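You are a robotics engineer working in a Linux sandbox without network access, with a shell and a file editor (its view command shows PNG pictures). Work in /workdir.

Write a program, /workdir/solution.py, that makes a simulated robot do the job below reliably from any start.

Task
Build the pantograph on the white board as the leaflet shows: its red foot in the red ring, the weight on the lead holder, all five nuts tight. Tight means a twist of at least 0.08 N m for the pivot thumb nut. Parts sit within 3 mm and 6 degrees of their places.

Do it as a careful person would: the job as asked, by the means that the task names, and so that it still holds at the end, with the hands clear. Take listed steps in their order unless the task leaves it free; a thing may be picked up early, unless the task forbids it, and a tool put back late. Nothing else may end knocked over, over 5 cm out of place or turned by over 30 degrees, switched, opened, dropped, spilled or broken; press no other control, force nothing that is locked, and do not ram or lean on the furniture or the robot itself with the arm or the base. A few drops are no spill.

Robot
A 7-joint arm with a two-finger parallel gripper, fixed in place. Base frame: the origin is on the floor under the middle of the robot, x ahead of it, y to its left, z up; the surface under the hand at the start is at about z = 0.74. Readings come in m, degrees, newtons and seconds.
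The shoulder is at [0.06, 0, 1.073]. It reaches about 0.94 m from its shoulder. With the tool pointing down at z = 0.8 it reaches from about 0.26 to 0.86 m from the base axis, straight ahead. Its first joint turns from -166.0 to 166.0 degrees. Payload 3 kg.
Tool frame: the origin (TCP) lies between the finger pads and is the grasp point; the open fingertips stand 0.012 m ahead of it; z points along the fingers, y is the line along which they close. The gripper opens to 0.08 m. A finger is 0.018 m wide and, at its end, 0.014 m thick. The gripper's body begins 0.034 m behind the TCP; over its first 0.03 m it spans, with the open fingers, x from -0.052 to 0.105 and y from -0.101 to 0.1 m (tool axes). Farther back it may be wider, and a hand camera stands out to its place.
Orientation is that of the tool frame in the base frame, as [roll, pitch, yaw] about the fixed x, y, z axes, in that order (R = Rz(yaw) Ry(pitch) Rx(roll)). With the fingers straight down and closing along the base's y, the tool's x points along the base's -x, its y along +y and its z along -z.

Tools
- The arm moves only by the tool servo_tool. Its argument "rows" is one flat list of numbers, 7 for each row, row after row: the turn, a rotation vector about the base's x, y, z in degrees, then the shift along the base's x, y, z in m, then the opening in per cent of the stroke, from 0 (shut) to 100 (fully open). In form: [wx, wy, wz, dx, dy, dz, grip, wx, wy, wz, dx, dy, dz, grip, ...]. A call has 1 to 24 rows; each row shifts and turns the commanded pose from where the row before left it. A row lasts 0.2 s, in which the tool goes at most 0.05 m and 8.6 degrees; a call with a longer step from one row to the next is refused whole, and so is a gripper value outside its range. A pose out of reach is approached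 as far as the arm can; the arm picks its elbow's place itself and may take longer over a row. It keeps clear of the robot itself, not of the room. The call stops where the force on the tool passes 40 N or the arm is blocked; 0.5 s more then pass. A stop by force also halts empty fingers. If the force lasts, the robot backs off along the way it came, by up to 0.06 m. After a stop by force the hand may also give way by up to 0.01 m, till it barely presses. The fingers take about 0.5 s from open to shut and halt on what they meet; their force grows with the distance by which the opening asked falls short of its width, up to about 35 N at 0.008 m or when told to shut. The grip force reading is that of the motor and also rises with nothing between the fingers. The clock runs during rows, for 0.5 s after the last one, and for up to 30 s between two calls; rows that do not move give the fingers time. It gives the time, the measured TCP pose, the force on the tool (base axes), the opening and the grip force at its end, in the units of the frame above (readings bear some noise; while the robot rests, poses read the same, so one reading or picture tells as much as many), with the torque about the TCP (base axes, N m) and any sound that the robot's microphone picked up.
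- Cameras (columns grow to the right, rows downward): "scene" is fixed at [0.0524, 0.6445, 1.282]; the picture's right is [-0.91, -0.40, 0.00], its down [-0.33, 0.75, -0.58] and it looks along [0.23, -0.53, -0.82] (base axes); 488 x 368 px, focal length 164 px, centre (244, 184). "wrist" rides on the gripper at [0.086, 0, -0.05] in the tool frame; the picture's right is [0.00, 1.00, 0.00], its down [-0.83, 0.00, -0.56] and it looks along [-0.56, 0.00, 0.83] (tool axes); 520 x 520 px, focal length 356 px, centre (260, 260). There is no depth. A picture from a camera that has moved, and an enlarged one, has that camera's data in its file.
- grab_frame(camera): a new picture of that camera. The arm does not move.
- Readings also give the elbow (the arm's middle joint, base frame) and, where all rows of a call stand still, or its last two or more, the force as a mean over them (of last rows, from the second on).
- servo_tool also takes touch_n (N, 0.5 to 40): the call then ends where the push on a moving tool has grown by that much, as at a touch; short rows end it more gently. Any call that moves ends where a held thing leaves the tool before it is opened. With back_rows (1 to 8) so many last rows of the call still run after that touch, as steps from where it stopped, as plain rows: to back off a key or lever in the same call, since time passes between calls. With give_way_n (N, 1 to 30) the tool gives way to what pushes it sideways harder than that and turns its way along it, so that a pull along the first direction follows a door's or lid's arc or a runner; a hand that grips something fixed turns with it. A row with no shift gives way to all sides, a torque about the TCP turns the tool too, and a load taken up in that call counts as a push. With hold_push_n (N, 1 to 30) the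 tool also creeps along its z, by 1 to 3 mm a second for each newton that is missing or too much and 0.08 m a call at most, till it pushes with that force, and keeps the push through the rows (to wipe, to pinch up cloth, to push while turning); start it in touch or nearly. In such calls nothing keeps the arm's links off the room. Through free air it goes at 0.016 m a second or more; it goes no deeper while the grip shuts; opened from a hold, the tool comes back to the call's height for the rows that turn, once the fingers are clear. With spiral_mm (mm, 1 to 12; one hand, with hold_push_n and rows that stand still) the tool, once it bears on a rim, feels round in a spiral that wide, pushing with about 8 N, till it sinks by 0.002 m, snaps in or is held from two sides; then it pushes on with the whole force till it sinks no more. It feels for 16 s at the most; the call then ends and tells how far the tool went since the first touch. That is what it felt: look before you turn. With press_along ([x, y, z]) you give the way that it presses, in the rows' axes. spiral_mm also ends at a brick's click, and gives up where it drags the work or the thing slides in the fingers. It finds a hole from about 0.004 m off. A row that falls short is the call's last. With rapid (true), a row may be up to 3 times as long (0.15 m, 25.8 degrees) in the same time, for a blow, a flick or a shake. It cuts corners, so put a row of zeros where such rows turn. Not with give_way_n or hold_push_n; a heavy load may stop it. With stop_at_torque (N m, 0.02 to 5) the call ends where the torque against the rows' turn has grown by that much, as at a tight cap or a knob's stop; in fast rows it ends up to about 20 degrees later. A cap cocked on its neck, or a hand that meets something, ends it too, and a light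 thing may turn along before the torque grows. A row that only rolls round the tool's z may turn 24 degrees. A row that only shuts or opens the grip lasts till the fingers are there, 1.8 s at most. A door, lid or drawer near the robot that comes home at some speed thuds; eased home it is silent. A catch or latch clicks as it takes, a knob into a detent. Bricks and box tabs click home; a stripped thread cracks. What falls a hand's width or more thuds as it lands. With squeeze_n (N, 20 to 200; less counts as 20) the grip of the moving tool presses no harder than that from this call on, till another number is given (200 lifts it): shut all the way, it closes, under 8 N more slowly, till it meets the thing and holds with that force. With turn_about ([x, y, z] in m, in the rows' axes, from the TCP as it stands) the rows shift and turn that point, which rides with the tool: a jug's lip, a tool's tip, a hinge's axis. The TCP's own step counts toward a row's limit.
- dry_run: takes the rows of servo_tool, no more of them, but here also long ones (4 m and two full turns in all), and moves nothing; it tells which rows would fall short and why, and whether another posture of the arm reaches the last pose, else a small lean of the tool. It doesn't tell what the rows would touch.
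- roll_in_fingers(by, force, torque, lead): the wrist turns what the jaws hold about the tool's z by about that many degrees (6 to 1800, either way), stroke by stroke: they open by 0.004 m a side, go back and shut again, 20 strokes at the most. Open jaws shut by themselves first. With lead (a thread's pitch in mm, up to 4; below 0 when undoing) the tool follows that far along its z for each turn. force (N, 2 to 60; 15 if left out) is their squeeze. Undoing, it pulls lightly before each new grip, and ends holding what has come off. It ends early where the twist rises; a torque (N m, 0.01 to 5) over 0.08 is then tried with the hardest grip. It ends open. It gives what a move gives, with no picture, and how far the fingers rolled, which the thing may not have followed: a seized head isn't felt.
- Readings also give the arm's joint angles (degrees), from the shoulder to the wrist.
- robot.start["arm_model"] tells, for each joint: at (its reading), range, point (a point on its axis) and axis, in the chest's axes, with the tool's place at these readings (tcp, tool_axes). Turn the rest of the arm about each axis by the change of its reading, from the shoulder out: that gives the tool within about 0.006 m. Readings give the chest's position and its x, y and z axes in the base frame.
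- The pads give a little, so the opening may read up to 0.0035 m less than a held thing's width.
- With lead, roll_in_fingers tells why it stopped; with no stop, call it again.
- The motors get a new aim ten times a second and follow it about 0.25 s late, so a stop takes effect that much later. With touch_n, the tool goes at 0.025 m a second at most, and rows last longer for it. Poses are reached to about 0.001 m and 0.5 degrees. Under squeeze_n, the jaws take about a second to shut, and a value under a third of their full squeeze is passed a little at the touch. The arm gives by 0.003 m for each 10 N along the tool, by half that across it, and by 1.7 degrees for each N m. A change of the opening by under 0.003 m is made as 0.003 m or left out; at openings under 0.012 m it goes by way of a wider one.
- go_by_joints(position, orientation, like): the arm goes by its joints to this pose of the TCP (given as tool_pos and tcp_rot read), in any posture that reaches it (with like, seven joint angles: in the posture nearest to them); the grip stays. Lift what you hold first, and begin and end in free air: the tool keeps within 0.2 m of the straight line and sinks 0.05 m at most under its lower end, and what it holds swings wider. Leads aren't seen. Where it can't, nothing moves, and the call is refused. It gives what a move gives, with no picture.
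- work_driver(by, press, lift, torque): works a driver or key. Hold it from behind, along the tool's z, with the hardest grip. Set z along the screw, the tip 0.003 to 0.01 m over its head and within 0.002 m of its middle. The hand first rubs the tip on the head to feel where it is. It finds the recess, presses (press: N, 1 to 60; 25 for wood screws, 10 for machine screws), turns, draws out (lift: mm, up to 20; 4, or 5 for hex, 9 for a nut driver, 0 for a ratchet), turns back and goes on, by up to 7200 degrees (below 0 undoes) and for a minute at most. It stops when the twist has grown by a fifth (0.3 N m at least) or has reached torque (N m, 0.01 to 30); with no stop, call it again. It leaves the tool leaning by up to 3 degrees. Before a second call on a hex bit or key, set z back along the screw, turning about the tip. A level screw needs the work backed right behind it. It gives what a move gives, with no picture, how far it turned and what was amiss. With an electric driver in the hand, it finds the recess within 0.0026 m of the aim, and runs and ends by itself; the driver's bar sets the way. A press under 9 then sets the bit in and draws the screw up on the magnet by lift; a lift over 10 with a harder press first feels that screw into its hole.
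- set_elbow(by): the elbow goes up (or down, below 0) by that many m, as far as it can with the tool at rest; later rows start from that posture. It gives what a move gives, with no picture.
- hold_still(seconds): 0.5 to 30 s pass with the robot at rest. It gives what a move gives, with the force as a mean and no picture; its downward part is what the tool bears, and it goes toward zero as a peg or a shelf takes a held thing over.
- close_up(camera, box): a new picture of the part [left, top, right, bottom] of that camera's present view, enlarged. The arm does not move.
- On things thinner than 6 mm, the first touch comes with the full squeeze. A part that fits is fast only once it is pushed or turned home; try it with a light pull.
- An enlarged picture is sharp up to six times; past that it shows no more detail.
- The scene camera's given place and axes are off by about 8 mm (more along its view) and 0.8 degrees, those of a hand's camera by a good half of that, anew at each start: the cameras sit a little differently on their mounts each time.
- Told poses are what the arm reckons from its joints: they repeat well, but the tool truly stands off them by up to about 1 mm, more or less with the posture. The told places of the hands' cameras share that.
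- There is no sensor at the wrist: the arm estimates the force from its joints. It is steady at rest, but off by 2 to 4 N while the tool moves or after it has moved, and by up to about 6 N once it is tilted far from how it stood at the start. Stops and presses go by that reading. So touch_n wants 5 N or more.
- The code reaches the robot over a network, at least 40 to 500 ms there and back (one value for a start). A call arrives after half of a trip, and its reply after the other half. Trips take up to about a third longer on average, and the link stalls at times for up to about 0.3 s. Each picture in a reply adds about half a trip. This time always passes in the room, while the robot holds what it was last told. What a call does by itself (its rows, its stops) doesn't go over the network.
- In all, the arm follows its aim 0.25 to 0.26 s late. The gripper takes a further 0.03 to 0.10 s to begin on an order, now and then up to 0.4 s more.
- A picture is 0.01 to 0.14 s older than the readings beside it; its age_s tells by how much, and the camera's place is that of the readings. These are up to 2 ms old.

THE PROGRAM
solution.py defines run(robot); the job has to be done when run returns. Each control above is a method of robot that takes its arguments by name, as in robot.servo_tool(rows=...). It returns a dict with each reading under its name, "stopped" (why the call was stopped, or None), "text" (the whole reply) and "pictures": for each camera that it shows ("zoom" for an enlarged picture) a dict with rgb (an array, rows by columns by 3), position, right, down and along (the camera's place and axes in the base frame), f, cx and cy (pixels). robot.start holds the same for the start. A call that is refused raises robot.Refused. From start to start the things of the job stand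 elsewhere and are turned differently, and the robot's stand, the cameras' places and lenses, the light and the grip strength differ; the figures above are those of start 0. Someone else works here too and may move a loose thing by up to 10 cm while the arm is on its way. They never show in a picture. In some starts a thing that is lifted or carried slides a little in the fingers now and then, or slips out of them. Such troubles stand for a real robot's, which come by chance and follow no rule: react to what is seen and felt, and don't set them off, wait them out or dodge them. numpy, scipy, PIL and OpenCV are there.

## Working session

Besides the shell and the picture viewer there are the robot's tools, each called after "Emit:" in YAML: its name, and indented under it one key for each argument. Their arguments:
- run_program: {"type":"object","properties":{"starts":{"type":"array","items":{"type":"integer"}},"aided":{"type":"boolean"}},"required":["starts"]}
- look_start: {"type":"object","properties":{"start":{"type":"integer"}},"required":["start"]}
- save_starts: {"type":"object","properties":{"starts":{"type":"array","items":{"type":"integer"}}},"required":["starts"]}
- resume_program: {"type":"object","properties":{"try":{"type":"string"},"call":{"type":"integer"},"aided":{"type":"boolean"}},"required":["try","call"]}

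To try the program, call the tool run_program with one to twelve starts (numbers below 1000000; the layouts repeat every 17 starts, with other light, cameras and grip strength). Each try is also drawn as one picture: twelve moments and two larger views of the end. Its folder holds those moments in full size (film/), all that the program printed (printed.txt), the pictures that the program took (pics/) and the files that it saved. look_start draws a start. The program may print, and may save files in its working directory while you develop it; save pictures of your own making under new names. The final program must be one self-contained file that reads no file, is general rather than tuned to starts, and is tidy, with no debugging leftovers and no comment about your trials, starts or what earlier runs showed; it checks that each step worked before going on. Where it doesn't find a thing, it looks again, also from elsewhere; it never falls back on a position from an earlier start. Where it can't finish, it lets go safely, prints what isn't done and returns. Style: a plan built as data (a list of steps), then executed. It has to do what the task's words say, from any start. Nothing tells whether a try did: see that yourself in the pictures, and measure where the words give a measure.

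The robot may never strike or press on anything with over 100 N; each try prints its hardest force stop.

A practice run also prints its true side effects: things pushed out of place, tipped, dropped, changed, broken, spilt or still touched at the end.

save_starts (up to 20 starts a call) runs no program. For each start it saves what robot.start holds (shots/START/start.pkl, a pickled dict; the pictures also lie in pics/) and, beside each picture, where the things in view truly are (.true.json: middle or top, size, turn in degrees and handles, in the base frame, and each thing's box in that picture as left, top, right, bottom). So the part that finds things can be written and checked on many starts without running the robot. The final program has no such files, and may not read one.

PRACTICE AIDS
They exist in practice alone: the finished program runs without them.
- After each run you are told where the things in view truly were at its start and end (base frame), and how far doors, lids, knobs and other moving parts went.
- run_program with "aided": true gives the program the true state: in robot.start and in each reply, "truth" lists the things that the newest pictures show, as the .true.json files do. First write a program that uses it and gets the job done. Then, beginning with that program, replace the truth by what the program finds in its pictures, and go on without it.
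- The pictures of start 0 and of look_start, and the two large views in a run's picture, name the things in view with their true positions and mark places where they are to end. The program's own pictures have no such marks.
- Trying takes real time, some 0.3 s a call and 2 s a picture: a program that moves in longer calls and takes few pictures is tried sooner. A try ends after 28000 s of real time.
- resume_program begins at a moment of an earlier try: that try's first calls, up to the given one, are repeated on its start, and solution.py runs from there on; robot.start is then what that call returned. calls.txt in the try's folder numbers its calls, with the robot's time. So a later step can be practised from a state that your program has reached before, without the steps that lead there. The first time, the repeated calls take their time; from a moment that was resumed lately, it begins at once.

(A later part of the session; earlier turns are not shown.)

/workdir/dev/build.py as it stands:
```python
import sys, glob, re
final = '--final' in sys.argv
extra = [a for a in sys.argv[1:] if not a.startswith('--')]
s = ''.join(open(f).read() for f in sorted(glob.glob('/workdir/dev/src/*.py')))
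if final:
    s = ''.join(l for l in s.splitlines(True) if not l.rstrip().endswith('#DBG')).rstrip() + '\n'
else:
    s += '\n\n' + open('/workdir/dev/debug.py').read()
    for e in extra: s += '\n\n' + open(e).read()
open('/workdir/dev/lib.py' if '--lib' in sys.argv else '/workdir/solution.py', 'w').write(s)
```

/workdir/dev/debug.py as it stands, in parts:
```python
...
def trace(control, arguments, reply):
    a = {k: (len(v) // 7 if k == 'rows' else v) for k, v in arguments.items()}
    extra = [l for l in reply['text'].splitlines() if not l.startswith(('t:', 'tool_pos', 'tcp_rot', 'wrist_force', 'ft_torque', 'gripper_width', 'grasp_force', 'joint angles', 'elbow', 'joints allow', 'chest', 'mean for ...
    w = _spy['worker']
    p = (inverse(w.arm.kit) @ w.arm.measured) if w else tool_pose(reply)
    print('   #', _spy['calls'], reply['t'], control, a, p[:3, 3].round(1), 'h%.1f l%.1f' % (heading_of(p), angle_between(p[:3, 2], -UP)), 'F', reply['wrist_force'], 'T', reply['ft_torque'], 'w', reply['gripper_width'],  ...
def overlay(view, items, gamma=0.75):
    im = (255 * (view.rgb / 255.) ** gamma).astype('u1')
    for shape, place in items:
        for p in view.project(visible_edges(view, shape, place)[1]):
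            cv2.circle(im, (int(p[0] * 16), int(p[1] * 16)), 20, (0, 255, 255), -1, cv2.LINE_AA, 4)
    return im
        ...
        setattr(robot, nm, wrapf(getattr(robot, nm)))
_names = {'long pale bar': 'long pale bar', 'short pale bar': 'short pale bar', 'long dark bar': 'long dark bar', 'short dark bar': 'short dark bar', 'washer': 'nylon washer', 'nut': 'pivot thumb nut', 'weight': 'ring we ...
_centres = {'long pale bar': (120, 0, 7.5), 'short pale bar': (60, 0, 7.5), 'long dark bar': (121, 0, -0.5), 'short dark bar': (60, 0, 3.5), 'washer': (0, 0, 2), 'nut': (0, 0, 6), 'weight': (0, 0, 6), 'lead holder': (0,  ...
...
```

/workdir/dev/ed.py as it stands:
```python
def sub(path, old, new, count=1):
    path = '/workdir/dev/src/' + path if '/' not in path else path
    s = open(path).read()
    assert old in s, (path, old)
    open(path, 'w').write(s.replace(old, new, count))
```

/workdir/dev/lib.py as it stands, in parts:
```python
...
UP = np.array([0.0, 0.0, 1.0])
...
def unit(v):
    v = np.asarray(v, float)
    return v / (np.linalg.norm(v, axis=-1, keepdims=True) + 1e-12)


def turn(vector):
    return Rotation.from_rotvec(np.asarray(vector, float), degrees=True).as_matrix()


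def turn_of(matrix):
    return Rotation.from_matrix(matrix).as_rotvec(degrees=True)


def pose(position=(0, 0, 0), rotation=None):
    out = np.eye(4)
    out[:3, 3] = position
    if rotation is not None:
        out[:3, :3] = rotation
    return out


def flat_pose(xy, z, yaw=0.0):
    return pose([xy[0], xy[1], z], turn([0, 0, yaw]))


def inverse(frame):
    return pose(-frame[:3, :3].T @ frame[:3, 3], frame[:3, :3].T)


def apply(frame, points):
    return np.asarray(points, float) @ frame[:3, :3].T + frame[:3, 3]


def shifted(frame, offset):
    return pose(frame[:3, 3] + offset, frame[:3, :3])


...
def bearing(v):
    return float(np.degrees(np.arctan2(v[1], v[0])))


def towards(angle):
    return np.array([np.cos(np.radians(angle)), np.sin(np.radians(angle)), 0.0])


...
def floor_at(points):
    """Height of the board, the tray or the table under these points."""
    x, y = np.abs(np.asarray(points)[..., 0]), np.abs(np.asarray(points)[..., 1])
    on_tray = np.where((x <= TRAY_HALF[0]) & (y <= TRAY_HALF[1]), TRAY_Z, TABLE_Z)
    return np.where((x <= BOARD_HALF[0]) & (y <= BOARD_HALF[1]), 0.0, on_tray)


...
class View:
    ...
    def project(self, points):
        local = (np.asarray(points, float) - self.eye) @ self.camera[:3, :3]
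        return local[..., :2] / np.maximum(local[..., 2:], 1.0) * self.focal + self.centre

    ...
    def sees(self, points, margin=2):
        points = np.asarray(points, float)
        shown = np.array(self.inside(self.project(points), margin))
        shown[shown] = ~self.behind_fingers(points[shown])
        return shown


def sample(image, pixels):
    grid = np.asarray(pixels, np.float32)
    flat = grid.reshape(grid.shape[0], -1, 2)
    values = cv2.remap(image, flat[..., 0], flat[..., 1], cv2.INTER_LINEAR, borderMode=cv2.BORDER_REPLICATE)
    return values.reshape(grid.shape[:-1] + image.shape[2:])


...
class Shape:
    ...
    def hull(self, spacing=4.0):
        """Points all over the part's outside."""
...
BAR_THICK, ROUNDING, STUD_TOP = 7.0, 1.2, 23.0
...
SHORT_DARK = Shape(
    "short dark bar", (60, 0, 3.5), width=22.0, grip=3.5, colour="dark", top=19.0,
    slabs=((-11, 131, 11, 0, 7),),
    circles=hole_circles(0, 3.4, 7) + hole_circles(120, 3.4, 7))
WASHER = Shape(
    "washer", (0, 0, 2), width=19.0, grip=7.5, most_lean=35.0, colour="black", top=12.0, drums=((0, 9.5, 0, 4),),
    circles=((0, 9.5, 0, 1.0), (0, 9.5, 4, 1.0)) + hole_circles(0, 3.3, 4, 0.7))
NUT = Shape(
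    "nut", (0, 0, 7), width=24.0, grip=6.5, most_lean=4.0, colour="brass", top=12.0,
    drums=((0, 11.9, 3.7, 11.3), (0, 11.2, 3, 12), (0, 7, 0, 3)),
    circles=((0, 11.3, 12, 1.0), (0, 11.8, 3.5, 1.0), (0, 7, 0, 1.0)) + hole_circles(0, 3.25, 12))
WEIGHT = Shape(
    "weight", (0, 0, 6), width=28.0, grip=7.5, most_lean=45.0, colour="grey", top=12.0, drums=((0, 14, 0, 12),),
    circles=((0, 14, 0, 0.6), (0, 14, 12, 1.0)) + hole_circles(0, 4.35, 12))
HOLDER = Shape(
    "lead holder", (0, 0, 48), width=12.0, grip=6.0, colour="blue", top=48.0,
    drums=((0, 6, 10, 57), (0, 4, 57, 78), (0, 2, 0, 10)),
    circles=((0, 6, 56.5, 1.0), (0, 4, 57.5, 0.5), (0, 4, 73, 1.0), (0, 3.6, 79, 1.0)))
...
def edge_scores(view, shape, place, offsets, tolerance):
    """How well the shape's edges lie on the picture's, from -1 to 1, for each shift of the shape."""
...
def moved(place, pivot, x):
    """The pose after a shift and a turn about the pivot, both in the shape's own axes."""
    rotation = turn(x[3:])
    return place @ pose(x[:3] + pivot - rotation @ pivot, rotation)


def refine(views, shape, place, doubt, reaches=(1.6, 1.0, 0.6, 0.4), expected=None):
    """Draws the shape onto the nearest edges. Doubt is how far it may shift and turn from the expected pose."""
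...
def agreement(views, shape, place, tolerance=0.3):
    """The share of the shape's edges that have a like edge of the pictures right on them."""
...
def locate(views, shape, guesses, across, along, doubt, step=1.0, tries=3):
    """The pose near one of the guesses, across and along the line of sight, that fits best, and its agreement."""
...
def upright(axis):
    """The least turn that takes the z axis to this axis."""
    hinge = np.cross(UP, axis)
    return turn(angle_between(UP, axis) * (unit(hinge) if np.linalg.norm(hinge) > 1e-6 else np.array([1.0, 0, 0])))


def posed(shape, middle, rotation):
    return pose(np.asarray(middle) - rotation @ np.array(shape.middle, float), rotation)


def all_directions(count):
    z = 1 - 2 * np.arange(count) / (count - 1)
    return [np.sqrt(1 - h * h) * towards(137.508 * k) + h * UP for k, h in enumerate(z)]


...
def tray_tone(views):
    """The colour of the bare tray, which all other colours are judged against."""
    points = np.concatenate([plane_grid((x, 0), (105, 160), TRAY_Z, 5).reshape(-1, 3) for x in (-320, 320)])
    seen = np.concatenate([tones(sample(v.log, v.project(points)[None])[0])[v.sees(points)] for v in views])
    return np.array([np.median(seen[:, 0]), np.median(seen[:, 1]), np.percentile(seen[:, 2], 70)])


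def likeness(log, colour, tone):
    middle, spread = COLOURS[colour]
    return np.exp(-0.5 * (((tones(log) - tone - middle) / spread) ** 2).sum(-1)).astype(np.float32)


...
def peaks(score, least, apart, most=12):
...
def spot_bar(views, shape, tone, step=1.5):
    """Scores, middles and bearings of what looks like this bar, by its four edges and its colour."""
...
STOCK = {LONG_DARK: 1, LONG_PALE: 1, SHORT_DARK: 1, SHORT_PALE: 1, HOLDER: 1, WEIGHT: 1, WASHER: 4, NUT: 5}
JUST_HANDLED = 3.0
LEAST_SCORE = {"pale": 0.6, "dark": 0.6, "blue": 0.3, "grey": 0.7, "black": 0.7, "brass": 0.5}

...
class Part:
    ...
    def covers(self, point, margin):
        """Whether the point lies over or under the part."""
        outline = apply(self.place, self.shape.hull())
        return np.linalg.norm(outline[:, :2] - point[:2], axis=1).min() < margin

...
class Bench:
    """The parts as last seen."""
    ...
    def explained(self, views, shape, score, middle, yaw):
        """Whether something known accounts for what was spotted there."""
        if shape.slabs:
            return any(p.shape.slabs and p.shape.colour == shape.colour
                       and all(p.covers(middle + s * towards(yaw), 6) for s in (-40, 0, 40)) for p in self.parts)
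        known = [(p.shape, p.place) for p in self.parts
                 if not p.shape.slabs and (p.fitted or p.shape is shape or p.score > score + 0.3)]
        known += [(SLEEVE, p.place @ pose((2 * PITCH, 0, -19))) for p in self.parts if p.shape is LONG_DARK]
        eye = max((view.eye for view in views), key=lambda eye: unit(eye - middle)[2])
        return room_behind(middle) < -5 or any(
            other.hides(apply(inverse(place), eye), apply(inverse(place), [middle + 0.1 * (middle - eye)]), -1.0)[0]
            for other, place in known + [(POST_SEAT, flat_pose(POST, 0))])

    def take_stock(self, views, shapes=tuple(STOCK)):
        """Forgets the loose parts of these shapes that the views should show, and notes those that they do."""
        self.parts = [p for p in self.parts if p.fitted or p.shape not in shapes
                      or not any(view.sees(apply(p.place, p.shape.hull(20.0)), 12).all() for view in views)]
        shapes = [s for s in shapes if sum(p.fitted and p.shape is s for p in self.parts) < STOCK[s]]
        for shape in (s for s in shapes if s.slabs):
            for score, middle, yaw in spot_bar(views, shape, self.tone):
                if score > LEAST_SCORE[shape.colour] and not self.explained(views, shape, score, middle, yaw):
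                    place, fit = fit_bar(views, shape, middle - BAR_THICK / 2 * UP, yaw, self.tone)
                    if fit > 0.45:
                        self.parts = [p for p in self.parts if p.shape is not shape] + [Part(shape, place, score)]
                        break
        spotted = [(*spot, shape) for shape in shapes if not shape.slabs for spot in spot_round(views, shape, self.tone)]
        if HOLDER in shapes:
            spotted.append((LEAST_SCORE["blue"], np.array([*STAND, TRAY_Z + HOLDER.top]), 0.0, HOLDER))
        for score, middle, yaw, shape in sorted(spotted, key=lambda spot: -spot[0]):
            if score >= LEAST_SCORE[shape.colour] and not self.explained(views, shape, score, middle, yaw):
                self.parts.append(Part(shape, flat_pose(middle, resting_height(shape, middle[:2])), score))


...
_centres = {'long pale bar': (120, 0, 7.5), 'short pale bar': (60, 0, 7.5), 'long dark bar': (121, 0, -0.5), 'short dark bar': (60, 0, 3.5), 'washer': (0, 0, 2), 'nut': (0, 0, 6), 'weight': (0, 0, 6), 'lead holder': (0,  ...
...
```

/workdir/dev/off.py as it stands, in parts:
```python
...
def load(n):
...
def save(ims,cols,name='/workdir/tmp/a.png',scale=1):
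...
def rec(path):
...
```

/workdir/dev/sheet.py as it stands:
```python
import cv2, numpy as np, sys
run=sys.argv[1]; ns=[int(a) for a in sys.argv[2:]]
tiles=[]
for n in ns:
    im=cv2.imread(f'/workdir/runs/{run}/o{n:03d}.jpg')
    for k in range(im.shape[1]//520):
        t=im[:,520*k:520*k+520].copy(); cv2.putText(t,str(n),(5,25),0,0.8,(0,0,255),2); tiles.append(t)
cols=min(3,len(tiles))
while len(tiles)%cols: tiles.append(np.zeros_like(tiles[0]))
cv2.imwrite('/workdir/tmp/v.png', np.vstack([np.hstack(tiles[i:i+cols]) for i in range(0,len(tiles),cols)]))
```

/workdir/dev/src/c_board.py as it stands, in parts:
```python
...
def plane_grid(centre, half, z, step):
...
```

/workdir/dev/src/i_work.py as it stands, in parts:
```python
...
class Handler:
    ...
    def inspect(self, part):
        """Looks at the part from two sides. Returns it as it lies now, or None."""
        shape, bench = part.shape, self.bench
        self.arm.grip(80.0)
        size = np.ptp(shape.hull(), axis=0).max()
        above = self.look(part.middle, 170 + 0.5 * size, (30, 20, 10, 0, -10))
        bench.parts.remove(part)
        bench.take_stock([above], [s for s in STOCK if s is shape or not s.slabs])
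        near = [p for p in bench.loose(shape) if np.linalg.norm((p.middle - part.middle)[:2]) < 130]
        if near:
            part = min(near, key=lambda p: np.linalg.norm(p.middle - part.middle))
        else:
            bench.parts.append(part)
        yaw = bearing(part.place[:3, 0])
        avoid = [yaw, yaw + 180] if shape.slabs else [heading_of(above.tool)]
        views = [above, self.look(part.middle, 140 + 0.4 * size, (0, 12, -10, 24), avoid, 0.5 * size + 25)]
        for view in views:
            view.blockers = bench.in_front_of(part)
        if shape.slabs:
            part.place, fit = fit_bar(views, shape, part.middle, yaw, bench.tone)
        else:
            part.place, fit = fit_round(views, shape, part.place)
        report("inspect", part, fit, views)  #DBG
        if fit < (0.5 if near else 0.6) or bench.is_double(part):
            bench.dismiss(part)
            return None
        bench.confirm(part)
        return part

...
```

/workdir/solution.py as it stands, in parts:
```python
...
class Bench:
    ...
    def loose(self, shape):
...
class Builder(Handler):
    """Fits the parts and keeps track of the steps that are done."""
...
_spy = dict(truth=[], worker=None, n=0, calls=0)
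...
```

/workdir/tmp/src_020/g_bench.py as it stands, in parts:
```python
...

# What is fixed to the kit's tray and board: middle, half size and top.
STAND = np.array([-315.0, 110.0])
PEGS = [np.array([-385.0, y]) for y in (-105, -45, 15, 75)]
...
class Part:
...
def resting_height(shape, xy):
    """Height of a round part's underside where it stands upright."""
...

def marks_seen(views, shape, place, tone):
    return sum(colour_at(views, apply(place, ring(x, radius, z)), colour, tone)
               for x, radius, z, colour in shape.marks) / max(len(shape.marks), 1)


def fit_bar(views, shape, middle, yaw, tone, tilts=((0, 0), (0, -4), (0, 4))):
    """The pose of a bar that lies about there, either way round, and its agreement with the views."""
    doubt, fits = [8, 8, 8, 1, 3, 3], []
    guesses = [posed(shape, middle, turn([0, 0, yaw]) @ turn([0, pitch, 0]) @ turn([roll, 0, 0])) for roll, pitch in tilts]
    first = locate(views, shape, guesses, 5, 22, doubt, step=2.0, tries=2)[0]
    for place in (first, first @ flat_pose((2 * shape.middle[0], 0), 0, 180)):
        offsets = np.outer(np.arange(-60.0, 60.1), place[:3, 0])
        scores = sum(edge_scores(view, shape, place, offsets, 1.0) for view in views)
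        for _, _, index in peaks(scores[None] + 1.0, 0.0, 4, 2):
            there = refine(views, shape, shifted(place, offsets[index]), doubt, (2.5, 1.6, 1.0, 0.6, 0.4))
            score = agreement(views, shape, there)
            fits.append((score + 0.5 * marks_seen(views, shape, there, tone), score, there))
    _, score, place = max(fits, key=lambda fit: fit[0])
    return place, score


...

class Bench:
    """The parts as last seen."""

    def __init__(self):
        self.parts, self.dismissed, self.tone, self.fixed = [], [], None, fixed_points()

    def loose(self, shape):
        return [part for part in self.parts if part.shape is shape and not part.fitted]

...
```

View /workdir/tmp/v.png

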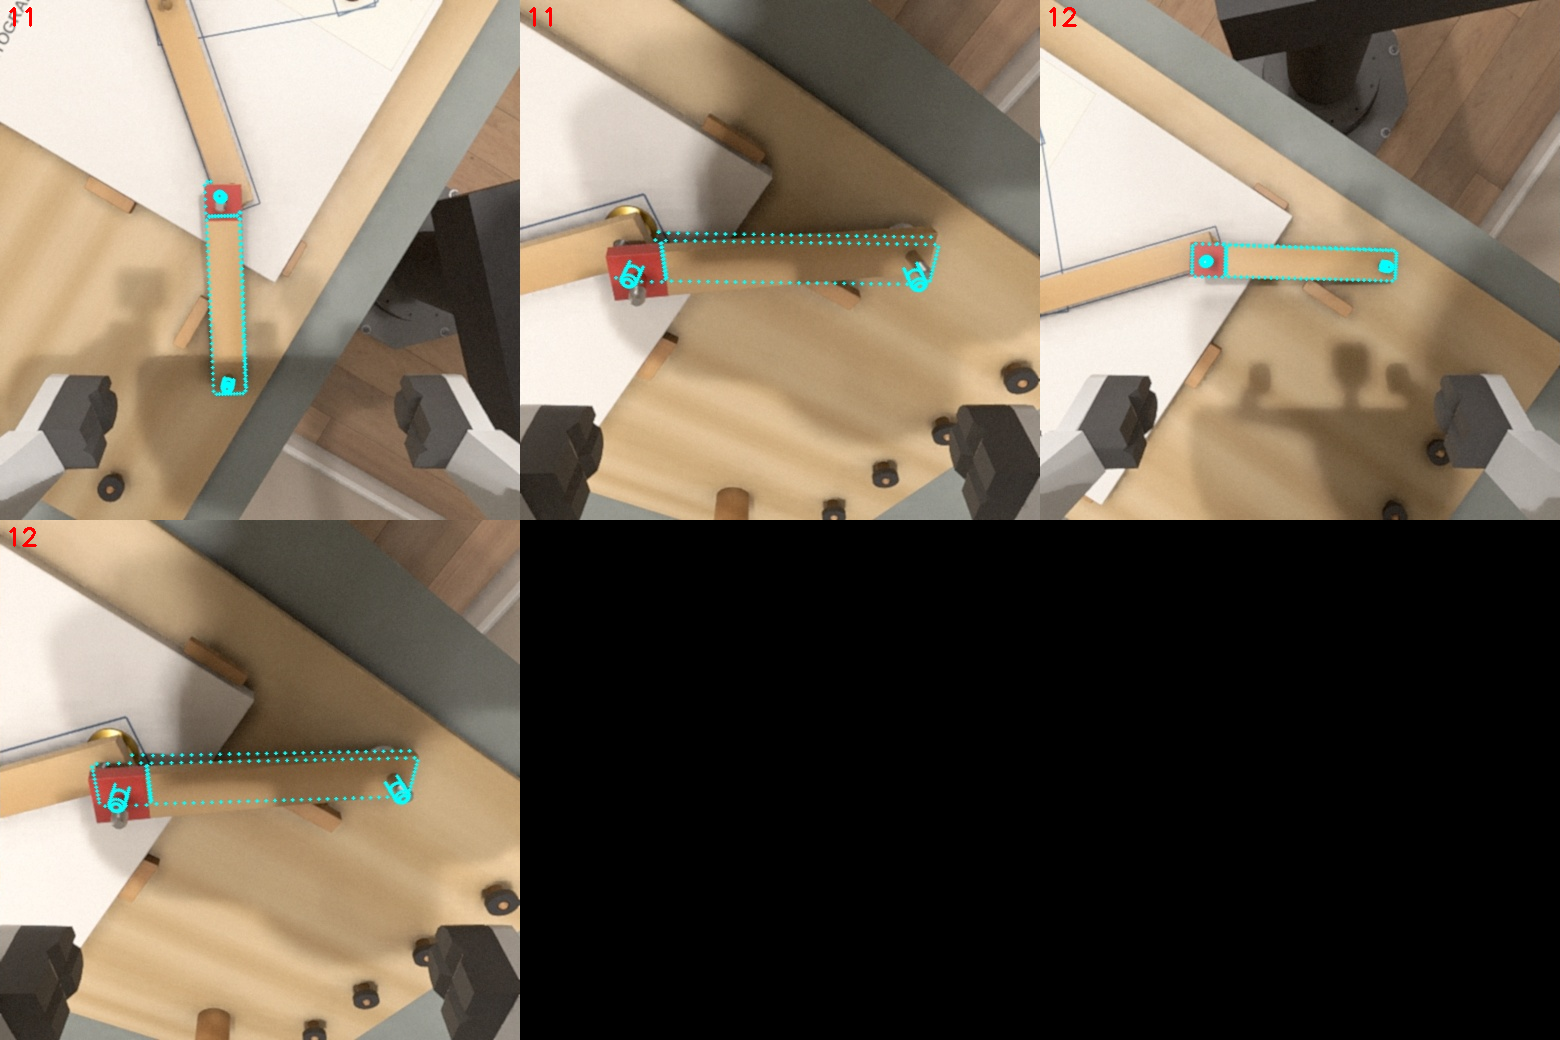

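```bash
cd /workdir && grep -h ' inspect .* bar' runs/020_start*/trace.txt | awk '{print $3,$4,$7}' | sort | awk '{k=$1" "$2; a[k]=a[k]" "$3} END{for(k in a) print k, a[k]}' ; grep -h ' inspect [nwl][uae][tsia]' runs/020_start*/trace.txt | grep -v bar | sed 's/lead holder/holder/' | awk '{print $3,$5}' | sort | awk '{k=$1; a[k]=a[k]" "$2} END{for(k in a) print k, a[k]}'; PYTHONPATH=dev python3 - <<'EOF'
from ed import sub
f='dev/src/g_bench.py'
s=open(f).read()
a=s.index('def fit_bar('); b=s.index('class Bench:')
s=s[:a]+'''def fit_bar(views, shape, middle, yaw, tone, stages=3):
    """The pose of a bar that lies about there, and its agreement with the views: level, aslant or on its side."""
    fits = []
    for rolls, pitches, along, free in BAR_POSTURES[:stages]:
        doubt = [8, 8, 8, free, 3, 3]
        guesses = [posed(shape, middle, turn([0, 0, yaw]) @ turn([0, pitch, 0]) @ turn([roll, 0, 0]))
                   for roll in rolls for pitch in pitches]
        first = locate(views, shape, guesses, 5, along, doubt, step=2.0, tries=2 + len(rolls))[0]
        for flip in ((0, 0, 0), (0, 0, 180), (180, 0, 0), (0, 180, 0)):
            place = moved(first, np.array(shape.middle), np.r_[0, 0, 0, flip])
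            if place[2, 2] < (0 if shape is SHORT_DARK else -0.7):
                continue
            offsets = np.outer(np.arange(-60.0, 60.1), place[:3, 0])
            scores = sum(edge_scores(view, shape, place, offsets, 1.0) for view in views)
            for _, _, index in peaks(scores[None] + 1.0, 0.0, 4, 2):
                there = refine(views, shape, shifted(place, offsets[index]), doubt, (2.5, 1.6, 1.0, 0.6, 0.4))
                score = agreement(views, shape, there)
                merit = score + 0.5 * marks_seen(views, shape, there, tone) - 0.004 * free - sinking(shape, there)
                fits.append((merit, score, there))
        _, score, place = max(fits, key=lambda fit: fit[0])
        if score > 0.62:
            break
    return place, score


def lying_holders(view, middle, tone):
    """Poses of the holder lying along whatever is blue about there, either way round."""
    grid = plane_grid(middle, (70, 70), floor_at(middle) + HOLDER.width / 2, 1.0)
    blue = grid[(likeness(sample(view.log, view.project(grid)), "blue", tone) > 0.3) & view.sees(grid)]
    if len(blue) < 100:
        return []
    centre = np.median(blue, axis=0)
    along = np.linalg.eigh(np.cov(blue.T))[1][:, -1]
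    axes = [turn(swing * UP) @ unit(side * along + slope * UP)
            for side in (-1, 1) for swing in (-6, 0, 6) for slope in (-0.3, -0.15, 0, 0.15, 0.3)]
    return [pose(centre - shift * axis, upright(axis)) for axis in axes for shift in (26, 38)]


def fit_round(views, shape, guess, tone):
    """The pose of a round part that lies about there, any way up, and its agreement with the views."""
    middle, fits = apply(guess, shape.middle), []

    def pointing(axes):
        return [posed(shape, middle, upright(axis)) for axis in axes]

    slanting = pointing(axis for axis in all_directions(150) if shape in (NUT, HOLDER) or axis[2] > -0.1)
    lying = lying_holders(views[0], middle, tone) if shape is HOLDER else []
    for guesses, along, free in ((pointing([UP]), 16, 5), (pointing([-UP] * (shape is NUT)), 16, 5),
                                 (lying, 20, 10), (slanting, 36, 20)):
        if guesses and (len(guesses) == 1 or max(fit for fit, _ in fits) < 0.75):
            place, fit = locate(views, shape, guesses, 8, along, [5, 5, 5, free, free, 1], tries=6)
            fits.append((fit - sinking(shape, place) - 0.06 * (free > 10), place))
    fit, place = max(fits, key=lambda entry: entry[0])
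    middle, axis = apply(place, shape.middle), place[:3, 2]
    if shape in (WASHER, WEIGHT) and axis[2] < 0:
        axis = -axis
    if abs(axis[2]) > np.cos(np.radians(12)) and shape is not HOLDER:
        axis = np.sign(axis[2]) * UP
    place = posed(shape, middle, upright(axis))
    rest = resting_height(shape, middle[:2])
    if axis[2] == 1 and abs(place[2, 3] - rest) < 3:
        place = refine(views, shape, flat_pose(middle, rest), [2, 2, 0.01, 0.01, 0.01, 0.01])
    return place, fit


'''+s[b:]
open(f,'w').write(s)
sub('g_bench.py','''def marks_seen(''','''def sinking(shape, place):
    """The cost of a pose that reaches under the floor."""
    outside = apply(place, shape.hull())
    return float(np.clip(0.1 * ((floor_at(outside) - outside[:, 2]).max() - 1.5), 0, 0.25))


def marks_seen(''')
sub('g_bench.py','''
# What is fixed to the kit's tray''','''
# How a bar may lie: its rolls and pitches, the range along the line of sight, and the doubt about its roll.
BAR_POSTURES = [((0,), (-4, 0, 4), 22, 1), ((-20, 0, 20), range(-21, 22, 3), 40, 10),
                ((-76, -62, -42, 42, 62, 76, 90), range(-12, 13, 3), 40, 10)]

# What is fixed to the kit's tray''')
sub('i_work.py','fit_round(views, shape, part.place)','fit_round(views, shape, part.place, bench.tone)')
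EOF
python3 dev/build.py --lib && cat > tmp/t.py <<'EOF'
import sys,time; sys.path.insert(0,'/workdir/dev')
from off import *
import glob
ims=[]
for f in sorted(glob.glob('runs/020_start38/r01[12].pkl')):
    R=rec(f); t=time.time()
    P=Part(R['S'],R['place'])
    for V in (R['V'],R['V'][:1]):
        p,fit=fit_bar(V,R['S'],P.middle*[1,1,0]+[0,0,1.5],bearing(P.place[:3,0]),R['tone'])
        print(f,round(fit,2),apply(p,(60,0,7.5)).round(1),turn_of(p[:3,:3]).round(1),Part(R['S'],p).tilt,round(time.time()-t,1))
R=rec('runs/020_start43/r036.pkl'); print(R['tag'],R['fit'],Part(R['S'],R['place']).tilt)
p,fit=fit_round(R['V'],R['S'],flat_pose(R['place'][:2,3],-10),R['tone']); print(fit,p[:3,3],Part(R['S'],p).tilt)
for t in R['truth']:
    if 'washer' in t['name']: print('   ',t['name'],apply(inverse(R['kit']),1000*np.array(t['centre'])).round(1),t.get('tilt'))
EOF
python3 tmp/t.py
```

```text
long dark  0.78 0.80 0.82 0.82 0.82 0.86 0.90
short pale  0.34 0.41 0.62 0.63 0.65 0.66 0.67 0.67 0.69 0.69 0.70 0.71 0.73 0.73 0.74 0.75 0.76
long pale  0.29 0.49 0.50 0.51 0.54 0.72 0.73 0.73 0.74 0.75 0.75 0.76 0.77 0.79 0.82 0.82 0.84 0.84
short dark  0.70 0.72 0.84 0.84 0.84 0.85 0.86 0.86 0.86 0.86 0.86 0.87 0.87 0.87 0.87 0.88 0.88 0.88 0.89 0.89 0.89 0.89 0.89 0.89 0.90 0.90 0.90 0.90 0.90 0.91 0.91 0.91 0.91 0.92 0.92 0.92 0.92
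weight  0.66 0.76 0.84
washer  0.24 0.26 0.28 0.31 0.32 0.33 0.37 0.38 0.38 0.39 0.41 0.41 0.43 0.43 0.43 0.44 0.44 0.44 0.44 0.45 0.51 0.61 0.62 0.64 0.65 0.66 0.66 0.67 0.67 0.68 0.68 0.68 0.68 0.69 0.70 0.70 0.70 0.70 0.71 0.72 0.72 0.72 0.72 0.72 0.73 0.73 0.74 0.74 0.74 0.74 0.74 0.74 0.75 0.75 0.75 0.75 0.75 0.75 0.76 0.76 0.77 0.77 0.78 0.78 0.78 0.78 0.78 0.78 0.79 0.79 0.79 0.81 0.81 0.82 0.82 0.82 0.82 0.82 0.82 0.83 0.83 0.84 0.84 0.85 0.85 0.86 0.87 0.87 0.87 0.88 0.88 0.89 0.89 0.89 0.89 0.89 0.89 0.90 0.90 0.90 0.90 0.90 0.90 0.91 0.91 0.91 0.91 0.91 0.92 0.92 0.92 0.93 0.93 0.93 0.93 0.93 0.93 0.94 0.94 0.94 0.94 0.95 0.95 0.95 0.96 0.96 0.96 0.96 0.96 0.97 0.97 0.97 0.97 0.98 0.98 0.99
nut  0.39 0.75 0.76 0.77 0.78 0.78 0.79 0.80 0.81 0.81 0.82 0.82 0.82 0.85 0.85 0.85 0.86 0.86 0.87 0.87 0.88 0.88 0.91
holder  0.61 0.70 0.71
runs/020_start38/r011.pkl 0.56 [-217.2 -106.1   18. ] [  12.7    6.2 -147.9] 10.484077885077705 7.5
runs/020_start38/r011.pkl 0.7 [-217.4 -105.6   17.5] [  11.     3.5 -148.4] 8.563146809810641 8.0
runs/020_start38/r012.pkl 0.62 [-217.1 -106.7   19.5] [  14.7    3.7 -148.1] 11.243177516741964 7.4
runs/020_start38/r012.pkl 0.73 [-216.3 -105.9   18.3] [  11.1    2.8 -148.6] 8.520954014728876 7.9
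inspect 0.6855502578250371 13.94023894878561
0.661232303898312 [-384.94549148  -44.75381778   -2.00013526] 0.00012501298801680417
    nylon washer [-386.3  -44.3   -0.3] 0
```

```bash
cd /workdir && grep ' inspect .* bar fit 0.[2-5]' runs/020_start*/trace.txt | cut -c1-170; cat > tmp/t.py <<'EOF'
import sys,time,re,subprocess; sys.path.insert(0,'/workdir/dev')
from off import *
ims=[]
for l in subprocess.getoutput("grep ' inspect .* bar fit 0.[2-5]' runs/020_start*/trace.txt").splitlines():
    f=l.split('/trace')[0]+'/r'+l.split(':')[1][:3]+'.pkl'
    R=rec(f); t=time.time()
    P=Part(R['S'],R['place'])
    p,fit=fit_bar(R['V'],R['S'],P.middle*[1,1,0]+[0,0,1.5],bearing(P.place[:3,0]),R['tone'])
    print(f,round(fit,2),apply(p,(R['S'].middle[0],0,7.5)).round(1),turn_of(turn([0,0,-bearing(p[:3,0])])@p[:3,:3]).round(1),round(time.time()-t,1), [(apply(inverse(R['kit']),1000*np.array(t['centre'])).round(1),t['tilt']) for t in R['truth'] if t['name']==R['shape']])
    ims+=[overlay(v,[(R['S'],p)]) for v in R['V']]
save([ims[k] for k in (0,1,4,5,6,7)],3)
EOF
python3 tmp/t.py
```

```text
runs/020_start37/trace.txt:001 inspect long pale bar fit 0.54 at [-223.2   89.7  -12.3] yaw -92.74 tilt 2.9 ERR [-0.6 -1.  -5.8] yaw 0.30 tilt 0
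runs/020_start37/trace.txt:111 inspect long pale bar fit 0.51 at [ 33.4 134.6  27.9] yaw -139.61 tilt 4.0 ERR [ 0.6 -0.7  2.8] yaw -0.59 tilt 2
runs/020_start37/trace.txt:114 inspect long pale bar fit 0.29 at [71.4 86.6  4.6] yaw -151.71 tilt 4.2 ERR [22.5 11.  -2.3] yaw -0.69 tilt 2
runs/020_start37/trace.txt:115 inspect long pale bar fit 0.49 at [48.6 75.9  1.7] yaw -151.11 tilt 3.9 ERR [ 0.1 -0.8 -5.9] yaw -0.09 tilt 2
runs/020_start38/trace.txt:011 inspect short pale bar fit 0.34 at [-163.9  -71.6    8.4] yaw -147.73 tilt 0.4 ERR [ 2.1  4.4 -2.3] yaw 1.12 tilt 12
runs/020_start38/trace.txt:012 inspect short pale bar fit 0.41 at [-164.3  -73.6   11.7] yaw -148.39 tilt 5.3 ERR [ 1.   2.7 -4.3] yaw 0.46 tilt 12
runs/020_start39/trace.txt:001 inspect long pale bar fit 0.50 at [-315.5  120.2   -2.2] yaw -90.04 tilt 1.0 ERR [-65.2   0.7   0.3] yaw -0.07 tilt 0
runs/020_start37/r001.pkl 0.72 [-229.2  -29.3    6.6] [ 0.6 -0.3  0. ] 1.0 [(array([-228.4,  -28.6,    7.2]), 0)]
runs/020_start37/r111.pkl 0.5 [-58.1  56.6  27. ] [-0.4  4.   0. ] 6.6 [(array([-58.7,  57.3,  24.2]), 2)]
runs/020_start37/r114.pkl 0.5 [-54.4  18.6  21.8] [-0.6  0.3  0. ] 7.3 [(array([-55.9,  19.1,  23.2]), 2)]
runs/020_start37/r115.pkl 0.52 [-53.8  19.1  21.6] [ 0.7 -0.4  0. ] 7.3 [(array([-55.9,  19.1,  23.2]), 2)]
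runs/020_start38/r011.pkl 0.56 [-217.2 -106.1   18. ] [-1.9 10.3  0.2] 7.7 [(array([-216.8, -108. ,   17.9]), 12)]
runs/020_start38/r012.pkl 0.62 [-217.1 -106.7   19.5] [ 0.3 11.2 -0. ] 7.6 [(array([-216.8, -108. ,   17.9]), 12)]
runs/020_start39/r001.pkl 0.51 [-315.5    0.2    5.7] [-1.  -0.2 -0. ] 6.1 [(array([-250.2,   -0.5,    5.4]), 0)]
```

View /workdir/tmp/a.png

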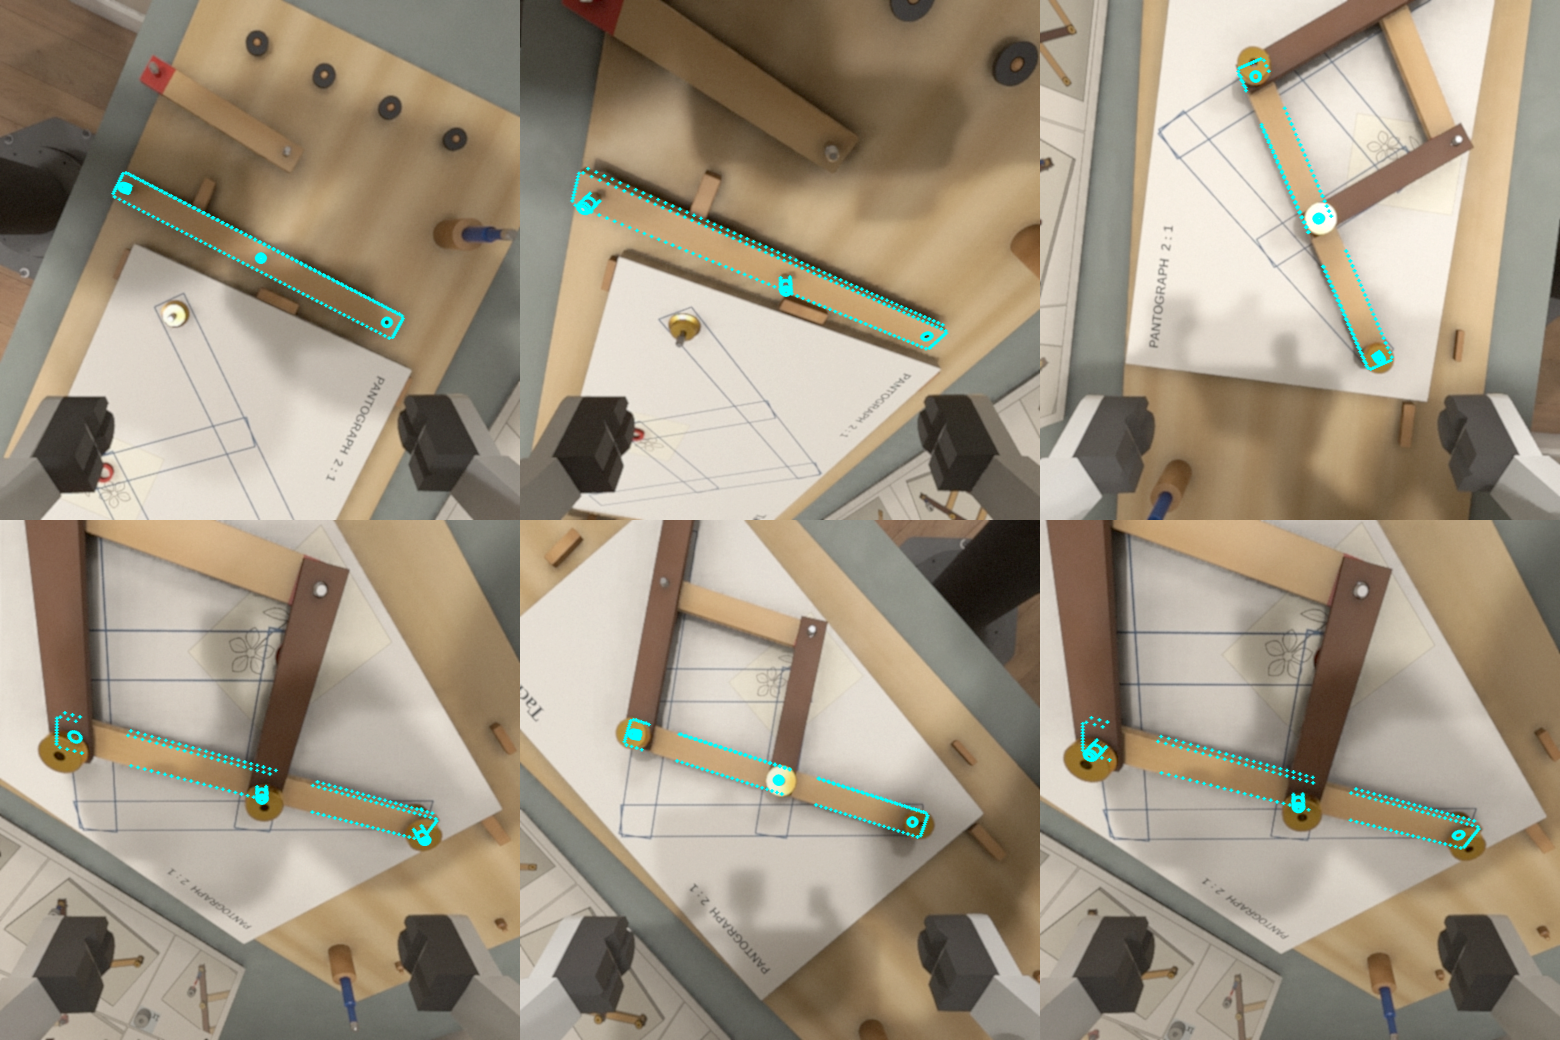

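```bash
cd /workdir && grep -v '^   #' runs/020_start39/trace.txt | cut -c1-260 | head -14; python3 dev/sheet.py 020_start39 1 2
```

```text
outline None 0.26
outline 0 0.25
outline 30 0.94
calibrated [403.18 431.3  758.95] -45.06 [ 86.6    4.36 -53.67] [ 0.08 -0.25 -0.37]
touched 0.238 [403.17 431.28 759.63] -45.03 [ 86.23   4.33 -54.57] [ 0.2  -0.24 -0.4 ]
stock [('long dark bar', 1.5, 250, 0), ('long pale bar', 1.2, -250, 0), ('short dark bar', 1.4, 315, -59), ('short pale bar', 1.2, -315, -60), ('nut', 1.8, 310, 154), ('nut', 1.8, 390, 23), ('weight', 1.8, 384, 135), ('nut', 1.8, 369, -44), ('nut', 1.8, 370, 6
STEP long pale bar on the post
001 inspect long pale bar fit 0.50 at [-315.5  120.2   -2.2] yaw -90.04 tilt 1.0 ERR [-65.2   0.7   0.3] yaw -0.07 tilt 0
002 before grasp long pale bar fit 0.23 at [-315.7  120.1   -2.2] yaw -89.93 tilt 1.0 d [ 0.07  0.03 -0.  ] [ 0.   -0.01  0.12] ERR [-65.2   0.6   0.3] yaw 0.04 tilt 0
TROUBLE the long pale bar is no longer where it was
STEP long pale bar on the post
003 inspect long pale bar fit 0.79 at [-249.9 -119.9   -1.7] yaw 90.05 tilt 0.3 ERR [0.2 0.5 0.7] yaw 0.01 tilt 0
004 before grasp long pale bar fit 0.77 at [-250.2 -119.8   -1.4] yaw 89.96 tilt 0.2 d [0.06 0.14 0.02] [-0.01  0.14 -0.08] ERR [0.1 0.6 0.7] yaw -0.07 tilt 0
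005 in hand long pale bar fit 0.93 at [-250.4 -119.9   17.2] yaw 89.93 tilt 0.3 d [-0.34  0.29 -0.03] [0.01 0.3  0.06] ERR [-0.   0.6  1.7] yaw -0.10 tilt 0
```

View /workdir/tmp/v.png

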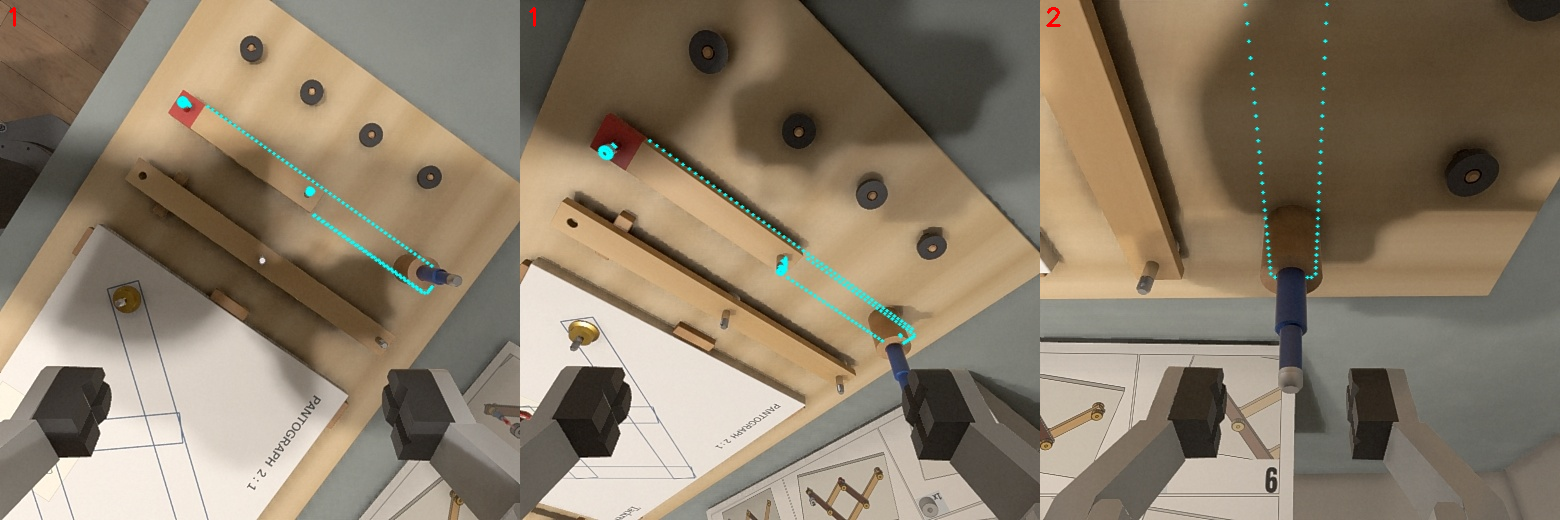

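```bash
cd /workdir && PYTHONPATH=dev python3 - <<'EOF'
from ed import sub
f='g_bench.py'
sub(f,'''                       and all(p.covers(middle + s * towards(yaw), 6) for s in (-40, 0, 40)) for p in self.parts)''',
'''                       and sum(p.covers(middle + s * towards(yaw), 5) for s in (-45, -15, 15, 45)) > 2 for p in self.parts)''')
sub(f,'''            for score, middle, yaw in spot_bar(views, shape, self.tone):
                if score > LEAST_SCORE[shape.colour] and not self.explained(views, shape, score, middle, yaw):
                    place, fit = fit_bar(views, shape, middle - BAR_THICK / 2 * UP, yaw, self.tone)
                    if fit > 0.45:
                        self.parts = [p for p in self.parts if p.shape is not shape] + [Part(shape, place, score)]
                        break
''','''            self.note_bar(views, shape)
''')
sub(f,'''    def take_stock(''','''    def note_bar(self, views, shape):
        """Notes the bar where it fits the views best. It is taken to lie aslant only if it fits nowhere level."""
        spots = [(middle - BAR_THICK / 2 * UP, yaw) for score, middle, yaw in spot_bar(views, shape, self.tone)
                 if score > LEAST_SCORE[shape.colour] and not self.explained(views, shape, score, middle, yaw)]
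        best = Part(shape, None, 0.45)
        for stages in (1, len(BAR_POSTURES)):
            for middle, yaw in spots[:3]:
                if best.score < GOOD_FIT:
                    best = max(best, Part(shape, *fit_bar(views, shape, middle, yaw, self.tone, stages)),
                               key=lambda part: part.score)
        if best.place is not None:
            self.parts = [p for p in self.parts if p.shape is not shape] + [best]

    def take_stock(''')
sub(f,'        if score > 0.62:\n','        if score > GOOD_FIT:\n')
sub(f,'JUST_HANDLED = 3.0\n','JUST_HANDLED, GOOD_FIT = 3.0, 0.62\n')
EOF
python3 dev/build.py --lib && cat > tmp/t.py <<'EOF'
import sys,time,re,subprocess; sys.path.insert(0,'/workdir/dev')
from off import *
import lib
part=int(sys.argv[1])
if part==0:
  for n in range(34,51):
    D=load(n); b=Bench(); b.tone=tray_tone(D['survey']); t=time.time()
    b.take_stock(D['survey'],[s for s in STOCK if s.slabs])
    out=[]
    for p in b.parts:
        tr=[t_ for t_ in D['truth'] if t_['name']==p.shape.name][0]
        c=apply(p.place,lib._centres[p.shape.name])
        out.append('%.2f %s t%d/%d'%(p.score,(c-tr['p']).round().astype(int),p.tilt,tr['tilt']))
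    print(n,round(time.time()-t),' | '.join(out))
else:
  lib.GOOD_FIT=2
  for l in subprocess.getoutput("grep ' inspect .*pale bar fit 0.[6-9]' runs/020_start*/trace.txt").splitlines()[:22]:
    f=l.split('/trace')[0]+'/r'+l.split(':')[1][:3]+'.pkl'
    R=rec(f); t=time.time()
    P=Part(R['S'],R['place'])
    p,fit=fit_bar(R['V'],R['S'],P.middle*[1,1,0]+[0,0,1.5],bearing(P.place[:3,0]),R['tone'])
    print(f[9:],round(R['fit'],2),round(fit,2),(Part(R['S'],p).middle-P.middle).round(1),turn_of(turn([0,0,-bearing(p[:3,0])])@p[:3,:3]).round(1))
EOF
export OMP_NUM_THREADS=1; (python3 tmp/t.py 0 > tmp/o0.txt 2>&1 &  python3 tmp/t.py 1 > tmp/o1.txt 2>&1; wait); cat tmp/o0.txt tmp/o1.txt
```

```text
34 11 0.82 [-1 -1 -2] t0/0 | 0.72 [ 0 -1 -1] t0/0 | 0.76 [-1 -1 -1] t0/0 | 0.83 [ 0 -1  1] t0/0
35 11 0.78 [0 0 0] t0/0 | 0.64 [ 1  1 -1] t0/0 | 0.89 [0 0 0] t0/0 | 0.76 [0 0 0] t2/0
36 11 0.78 [-1  0 -2] t0/0 | 0.71 [ 0 -2  2] t0/0 | 0.80 [-1  0  0] t0/0 | 0.75 [0 0 0] t1/0
37 11 0.76 [0 0 1] t0/0 | 0.64 [ 1 -1 -1] t0/0 | 0.85 [0 0 0] t0/0 | 0.79 [ 1 -2 -2] t0/0
38 12 0.84 [1 0 4] t0/0 | 0.66 [1 0 2] t0/0 | 0.85 [0 0 2] t0/0 | 0.75 [1 1 2] t0/0
39 12 0.88 [0 0 1] t0/0 | 0.76 [ 1  2 -1] t0/0 | 0.88 [0 1 0] t0/0 | 0.81 [0 0 1] t0/0
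40 11 0.88 [-1  0  1] t0/0 | 0.76 [0 0 0] t0/0 | 0.88 [0 0 1] t0/0 | 0.80 [1 0 2] t4/4
41 12 0.73 [0 0 0] t0/0 | 0.75 [ 0  0 -1] t0/0 | 0.84 [ 0  0 -1] t0/0 | 0.75 [ 0 -1  1] t0/0
42 11 0.85 [0 0 1] t0/0 | 0.68 [0 0 2] t0/0 | 0.85 [0 1 1] t0/0 | 0.80 [-1  0  3] t0/0
43 11 0.89 [1 0 2] t0/0 | 0.76 [1 0 0] t0/0 | 0.92 [ 0 -1  1] t0/0 | 0.80 [ 1 -1  0] t0/0
44 12 0.88 [0 0 1] t0/0 | 0.73 [2 0 0] t0/0 | 0.90 [ 0 -1  2] t0/0 | 0.84 [1 1 1] t0/0
45 12 0.88 [-1  1  2] t0/0 | 0.71 [-2  0  0] t0/0 | 0.88 [0 2 1] t0/0 | 0.80 [-1 -1  1] t0/0
46 11 0.86 [1 0 3] t0/0 | 0.77 [ 0  0 -1] t0/0 | 0.89 [0 0 1] t0/0 | 0.82 [0 0 0] t4/4
47 11 0.83 [0 0 3] t1/0 | 0.76 [ 0 -1 -2] t0/0 | 0.90 [-1  0  1] t0/0 | 0.78 [-1  0  1] t2/0
48 11 0.81 [0 1 0] t0/0 | 0.66 [ 0  0 -1] t0/0 | 0.90 [-1  0  1] t0/0 | 0.80 [ 0 -1  1] t0/0
49 12 0.88 [0 0 1] t0/0 | 0.74 [0 0 0] t0/0 | 0.90 [0 0 0] t0/0 | 0.71 [0 1 2] t0/2
50 11 0.89 [0 0 1] t1/0 | 0.73 [ 0  0 -1] t0/0 | 0.90 [ 0 -1  1] t0/0 | 0.78 [1 0 1] t3/4
start35/r001.pkl 0.72 0.71 [-0. -0.  0.] [-0.1  0.1  0. ]
start35/r008.pkl 0.67 0.66 [0.1 0.  0.1] [-0.5 -0.  -0. ]
start36/r001.pkl 0.75 0.75 [ 0.   0.  -0.1] [ 0.   0.1 -0. ]
start36/r008.pkl 0.65 0.65 [-0. -0.  0.] [ 1.1  0.6 -0. ]
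start37/r003.pkl 0.73 0.73 [-0. -0.  0.] [-0.3  0.   0. ]
start37/r010.pkl 0.62 0.62 [ 0. -0.  0.] [ 0.5 -0.2  0. ]
start38/r001.pkl 0.74 0.74 [ 0. -0. -0.] [-0.2 -0.1 -0. ]
start38/r008.pkl 0.69 0.69 [-0.  0.  0.] [ 0.5 -0.2  0. ]
start39/r003.pkl 0.79 0.79 [-0.  0. -0.] [-0.2 -0.1 -0. ]
start39/r010.pkl 0.7 0.7 [ 0. -0.  0.] [ 0.  -0.4  0. ]
start40/r001.pkl 0.82 0.82 [ 0. -0. -0.] [-0.3  0.1  0. ]
start40/r008.pkl 0.76 0.75 [ 0. -0. -0.] [ 0.1  4.1 -0. ]
start41/r001.pkl 0.73 0.73 [ 0. -0. -0.] [-0.5 -0.2 -0. ]
start41/r008.pkl 0.74 0.75 [-0. -0. -0.] [ 0.   0.3 -0. ]
start42/r001.pkl 0.76 0.76 [ 0. -0. -0.] [ 0.4 -0.3  0. ]
start42/r008.pkl 0.67 0.67 [0. 0. 0.] [-0.1  0.2  0. ]
start42/r010.pkl 0.63 0.63 [-0. -0. -0.] [-0.5 -0.2 -0. ]
start43/r001.pkl 0.84 0.84 [-0. -0. -0.] [ 0.3 -0.3  0. ]
start43/r008.pkl 0.71 0.71 [-0.  0.  0.] [-0.7 -0.5 -0. ]
start44/r001.pkl 0.84 0.83 [-0.  0. -0.] [ 0.2 -0.1  0. ]
start44/r003.pkl 0.82 0.82 [-0. -0. -0.] [-0.   0.2  0. ]
start44/r010.pkl 0.75 0.75 [-0.  0.  0.] [ 0.5 -0.1  0. ]
```

```bash
cd /workdir && cat > dev/x_nut.py <<'EOF'
_make_plan = make_plan
def make_plan():
    plan = _make_plan(); return [plan[0], plan[8]]
_fetch = Builder.fetch
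def _fetch2(self, step):
    if step.shape is NUT and not _spy.get('boosted'):
        _spy['boosted'] = True
        nuts = [t for t in self.arm.robot.start['truth'] if t['name'] == 'pivot thumb nut']
        t = max(nuts, key=lambda t: t.get('tilt', 0) - 100 * t['centre'][2])
        c = apply(inverse(self.arm.kit), 1000 * np.array(t['centre']))
        p = min(self.bench.loose(NUT), key=lambda p: np.linalg.norm(p.middle - c))
        print('odd nut', t.get('tilt'), c.round(), p.middle.round(), round(p.score, 2)); p.score = 2.9
    return _fetch(self, step)
Builder.fetch = _fetch2
EOF
python3 dev/build.py dev/x_nut.py && python3 -c "import solution" && rm -f trace.txt; python3 -m pyflakes solution.py 2>/dev/null | head
```

```text
(no output)
```

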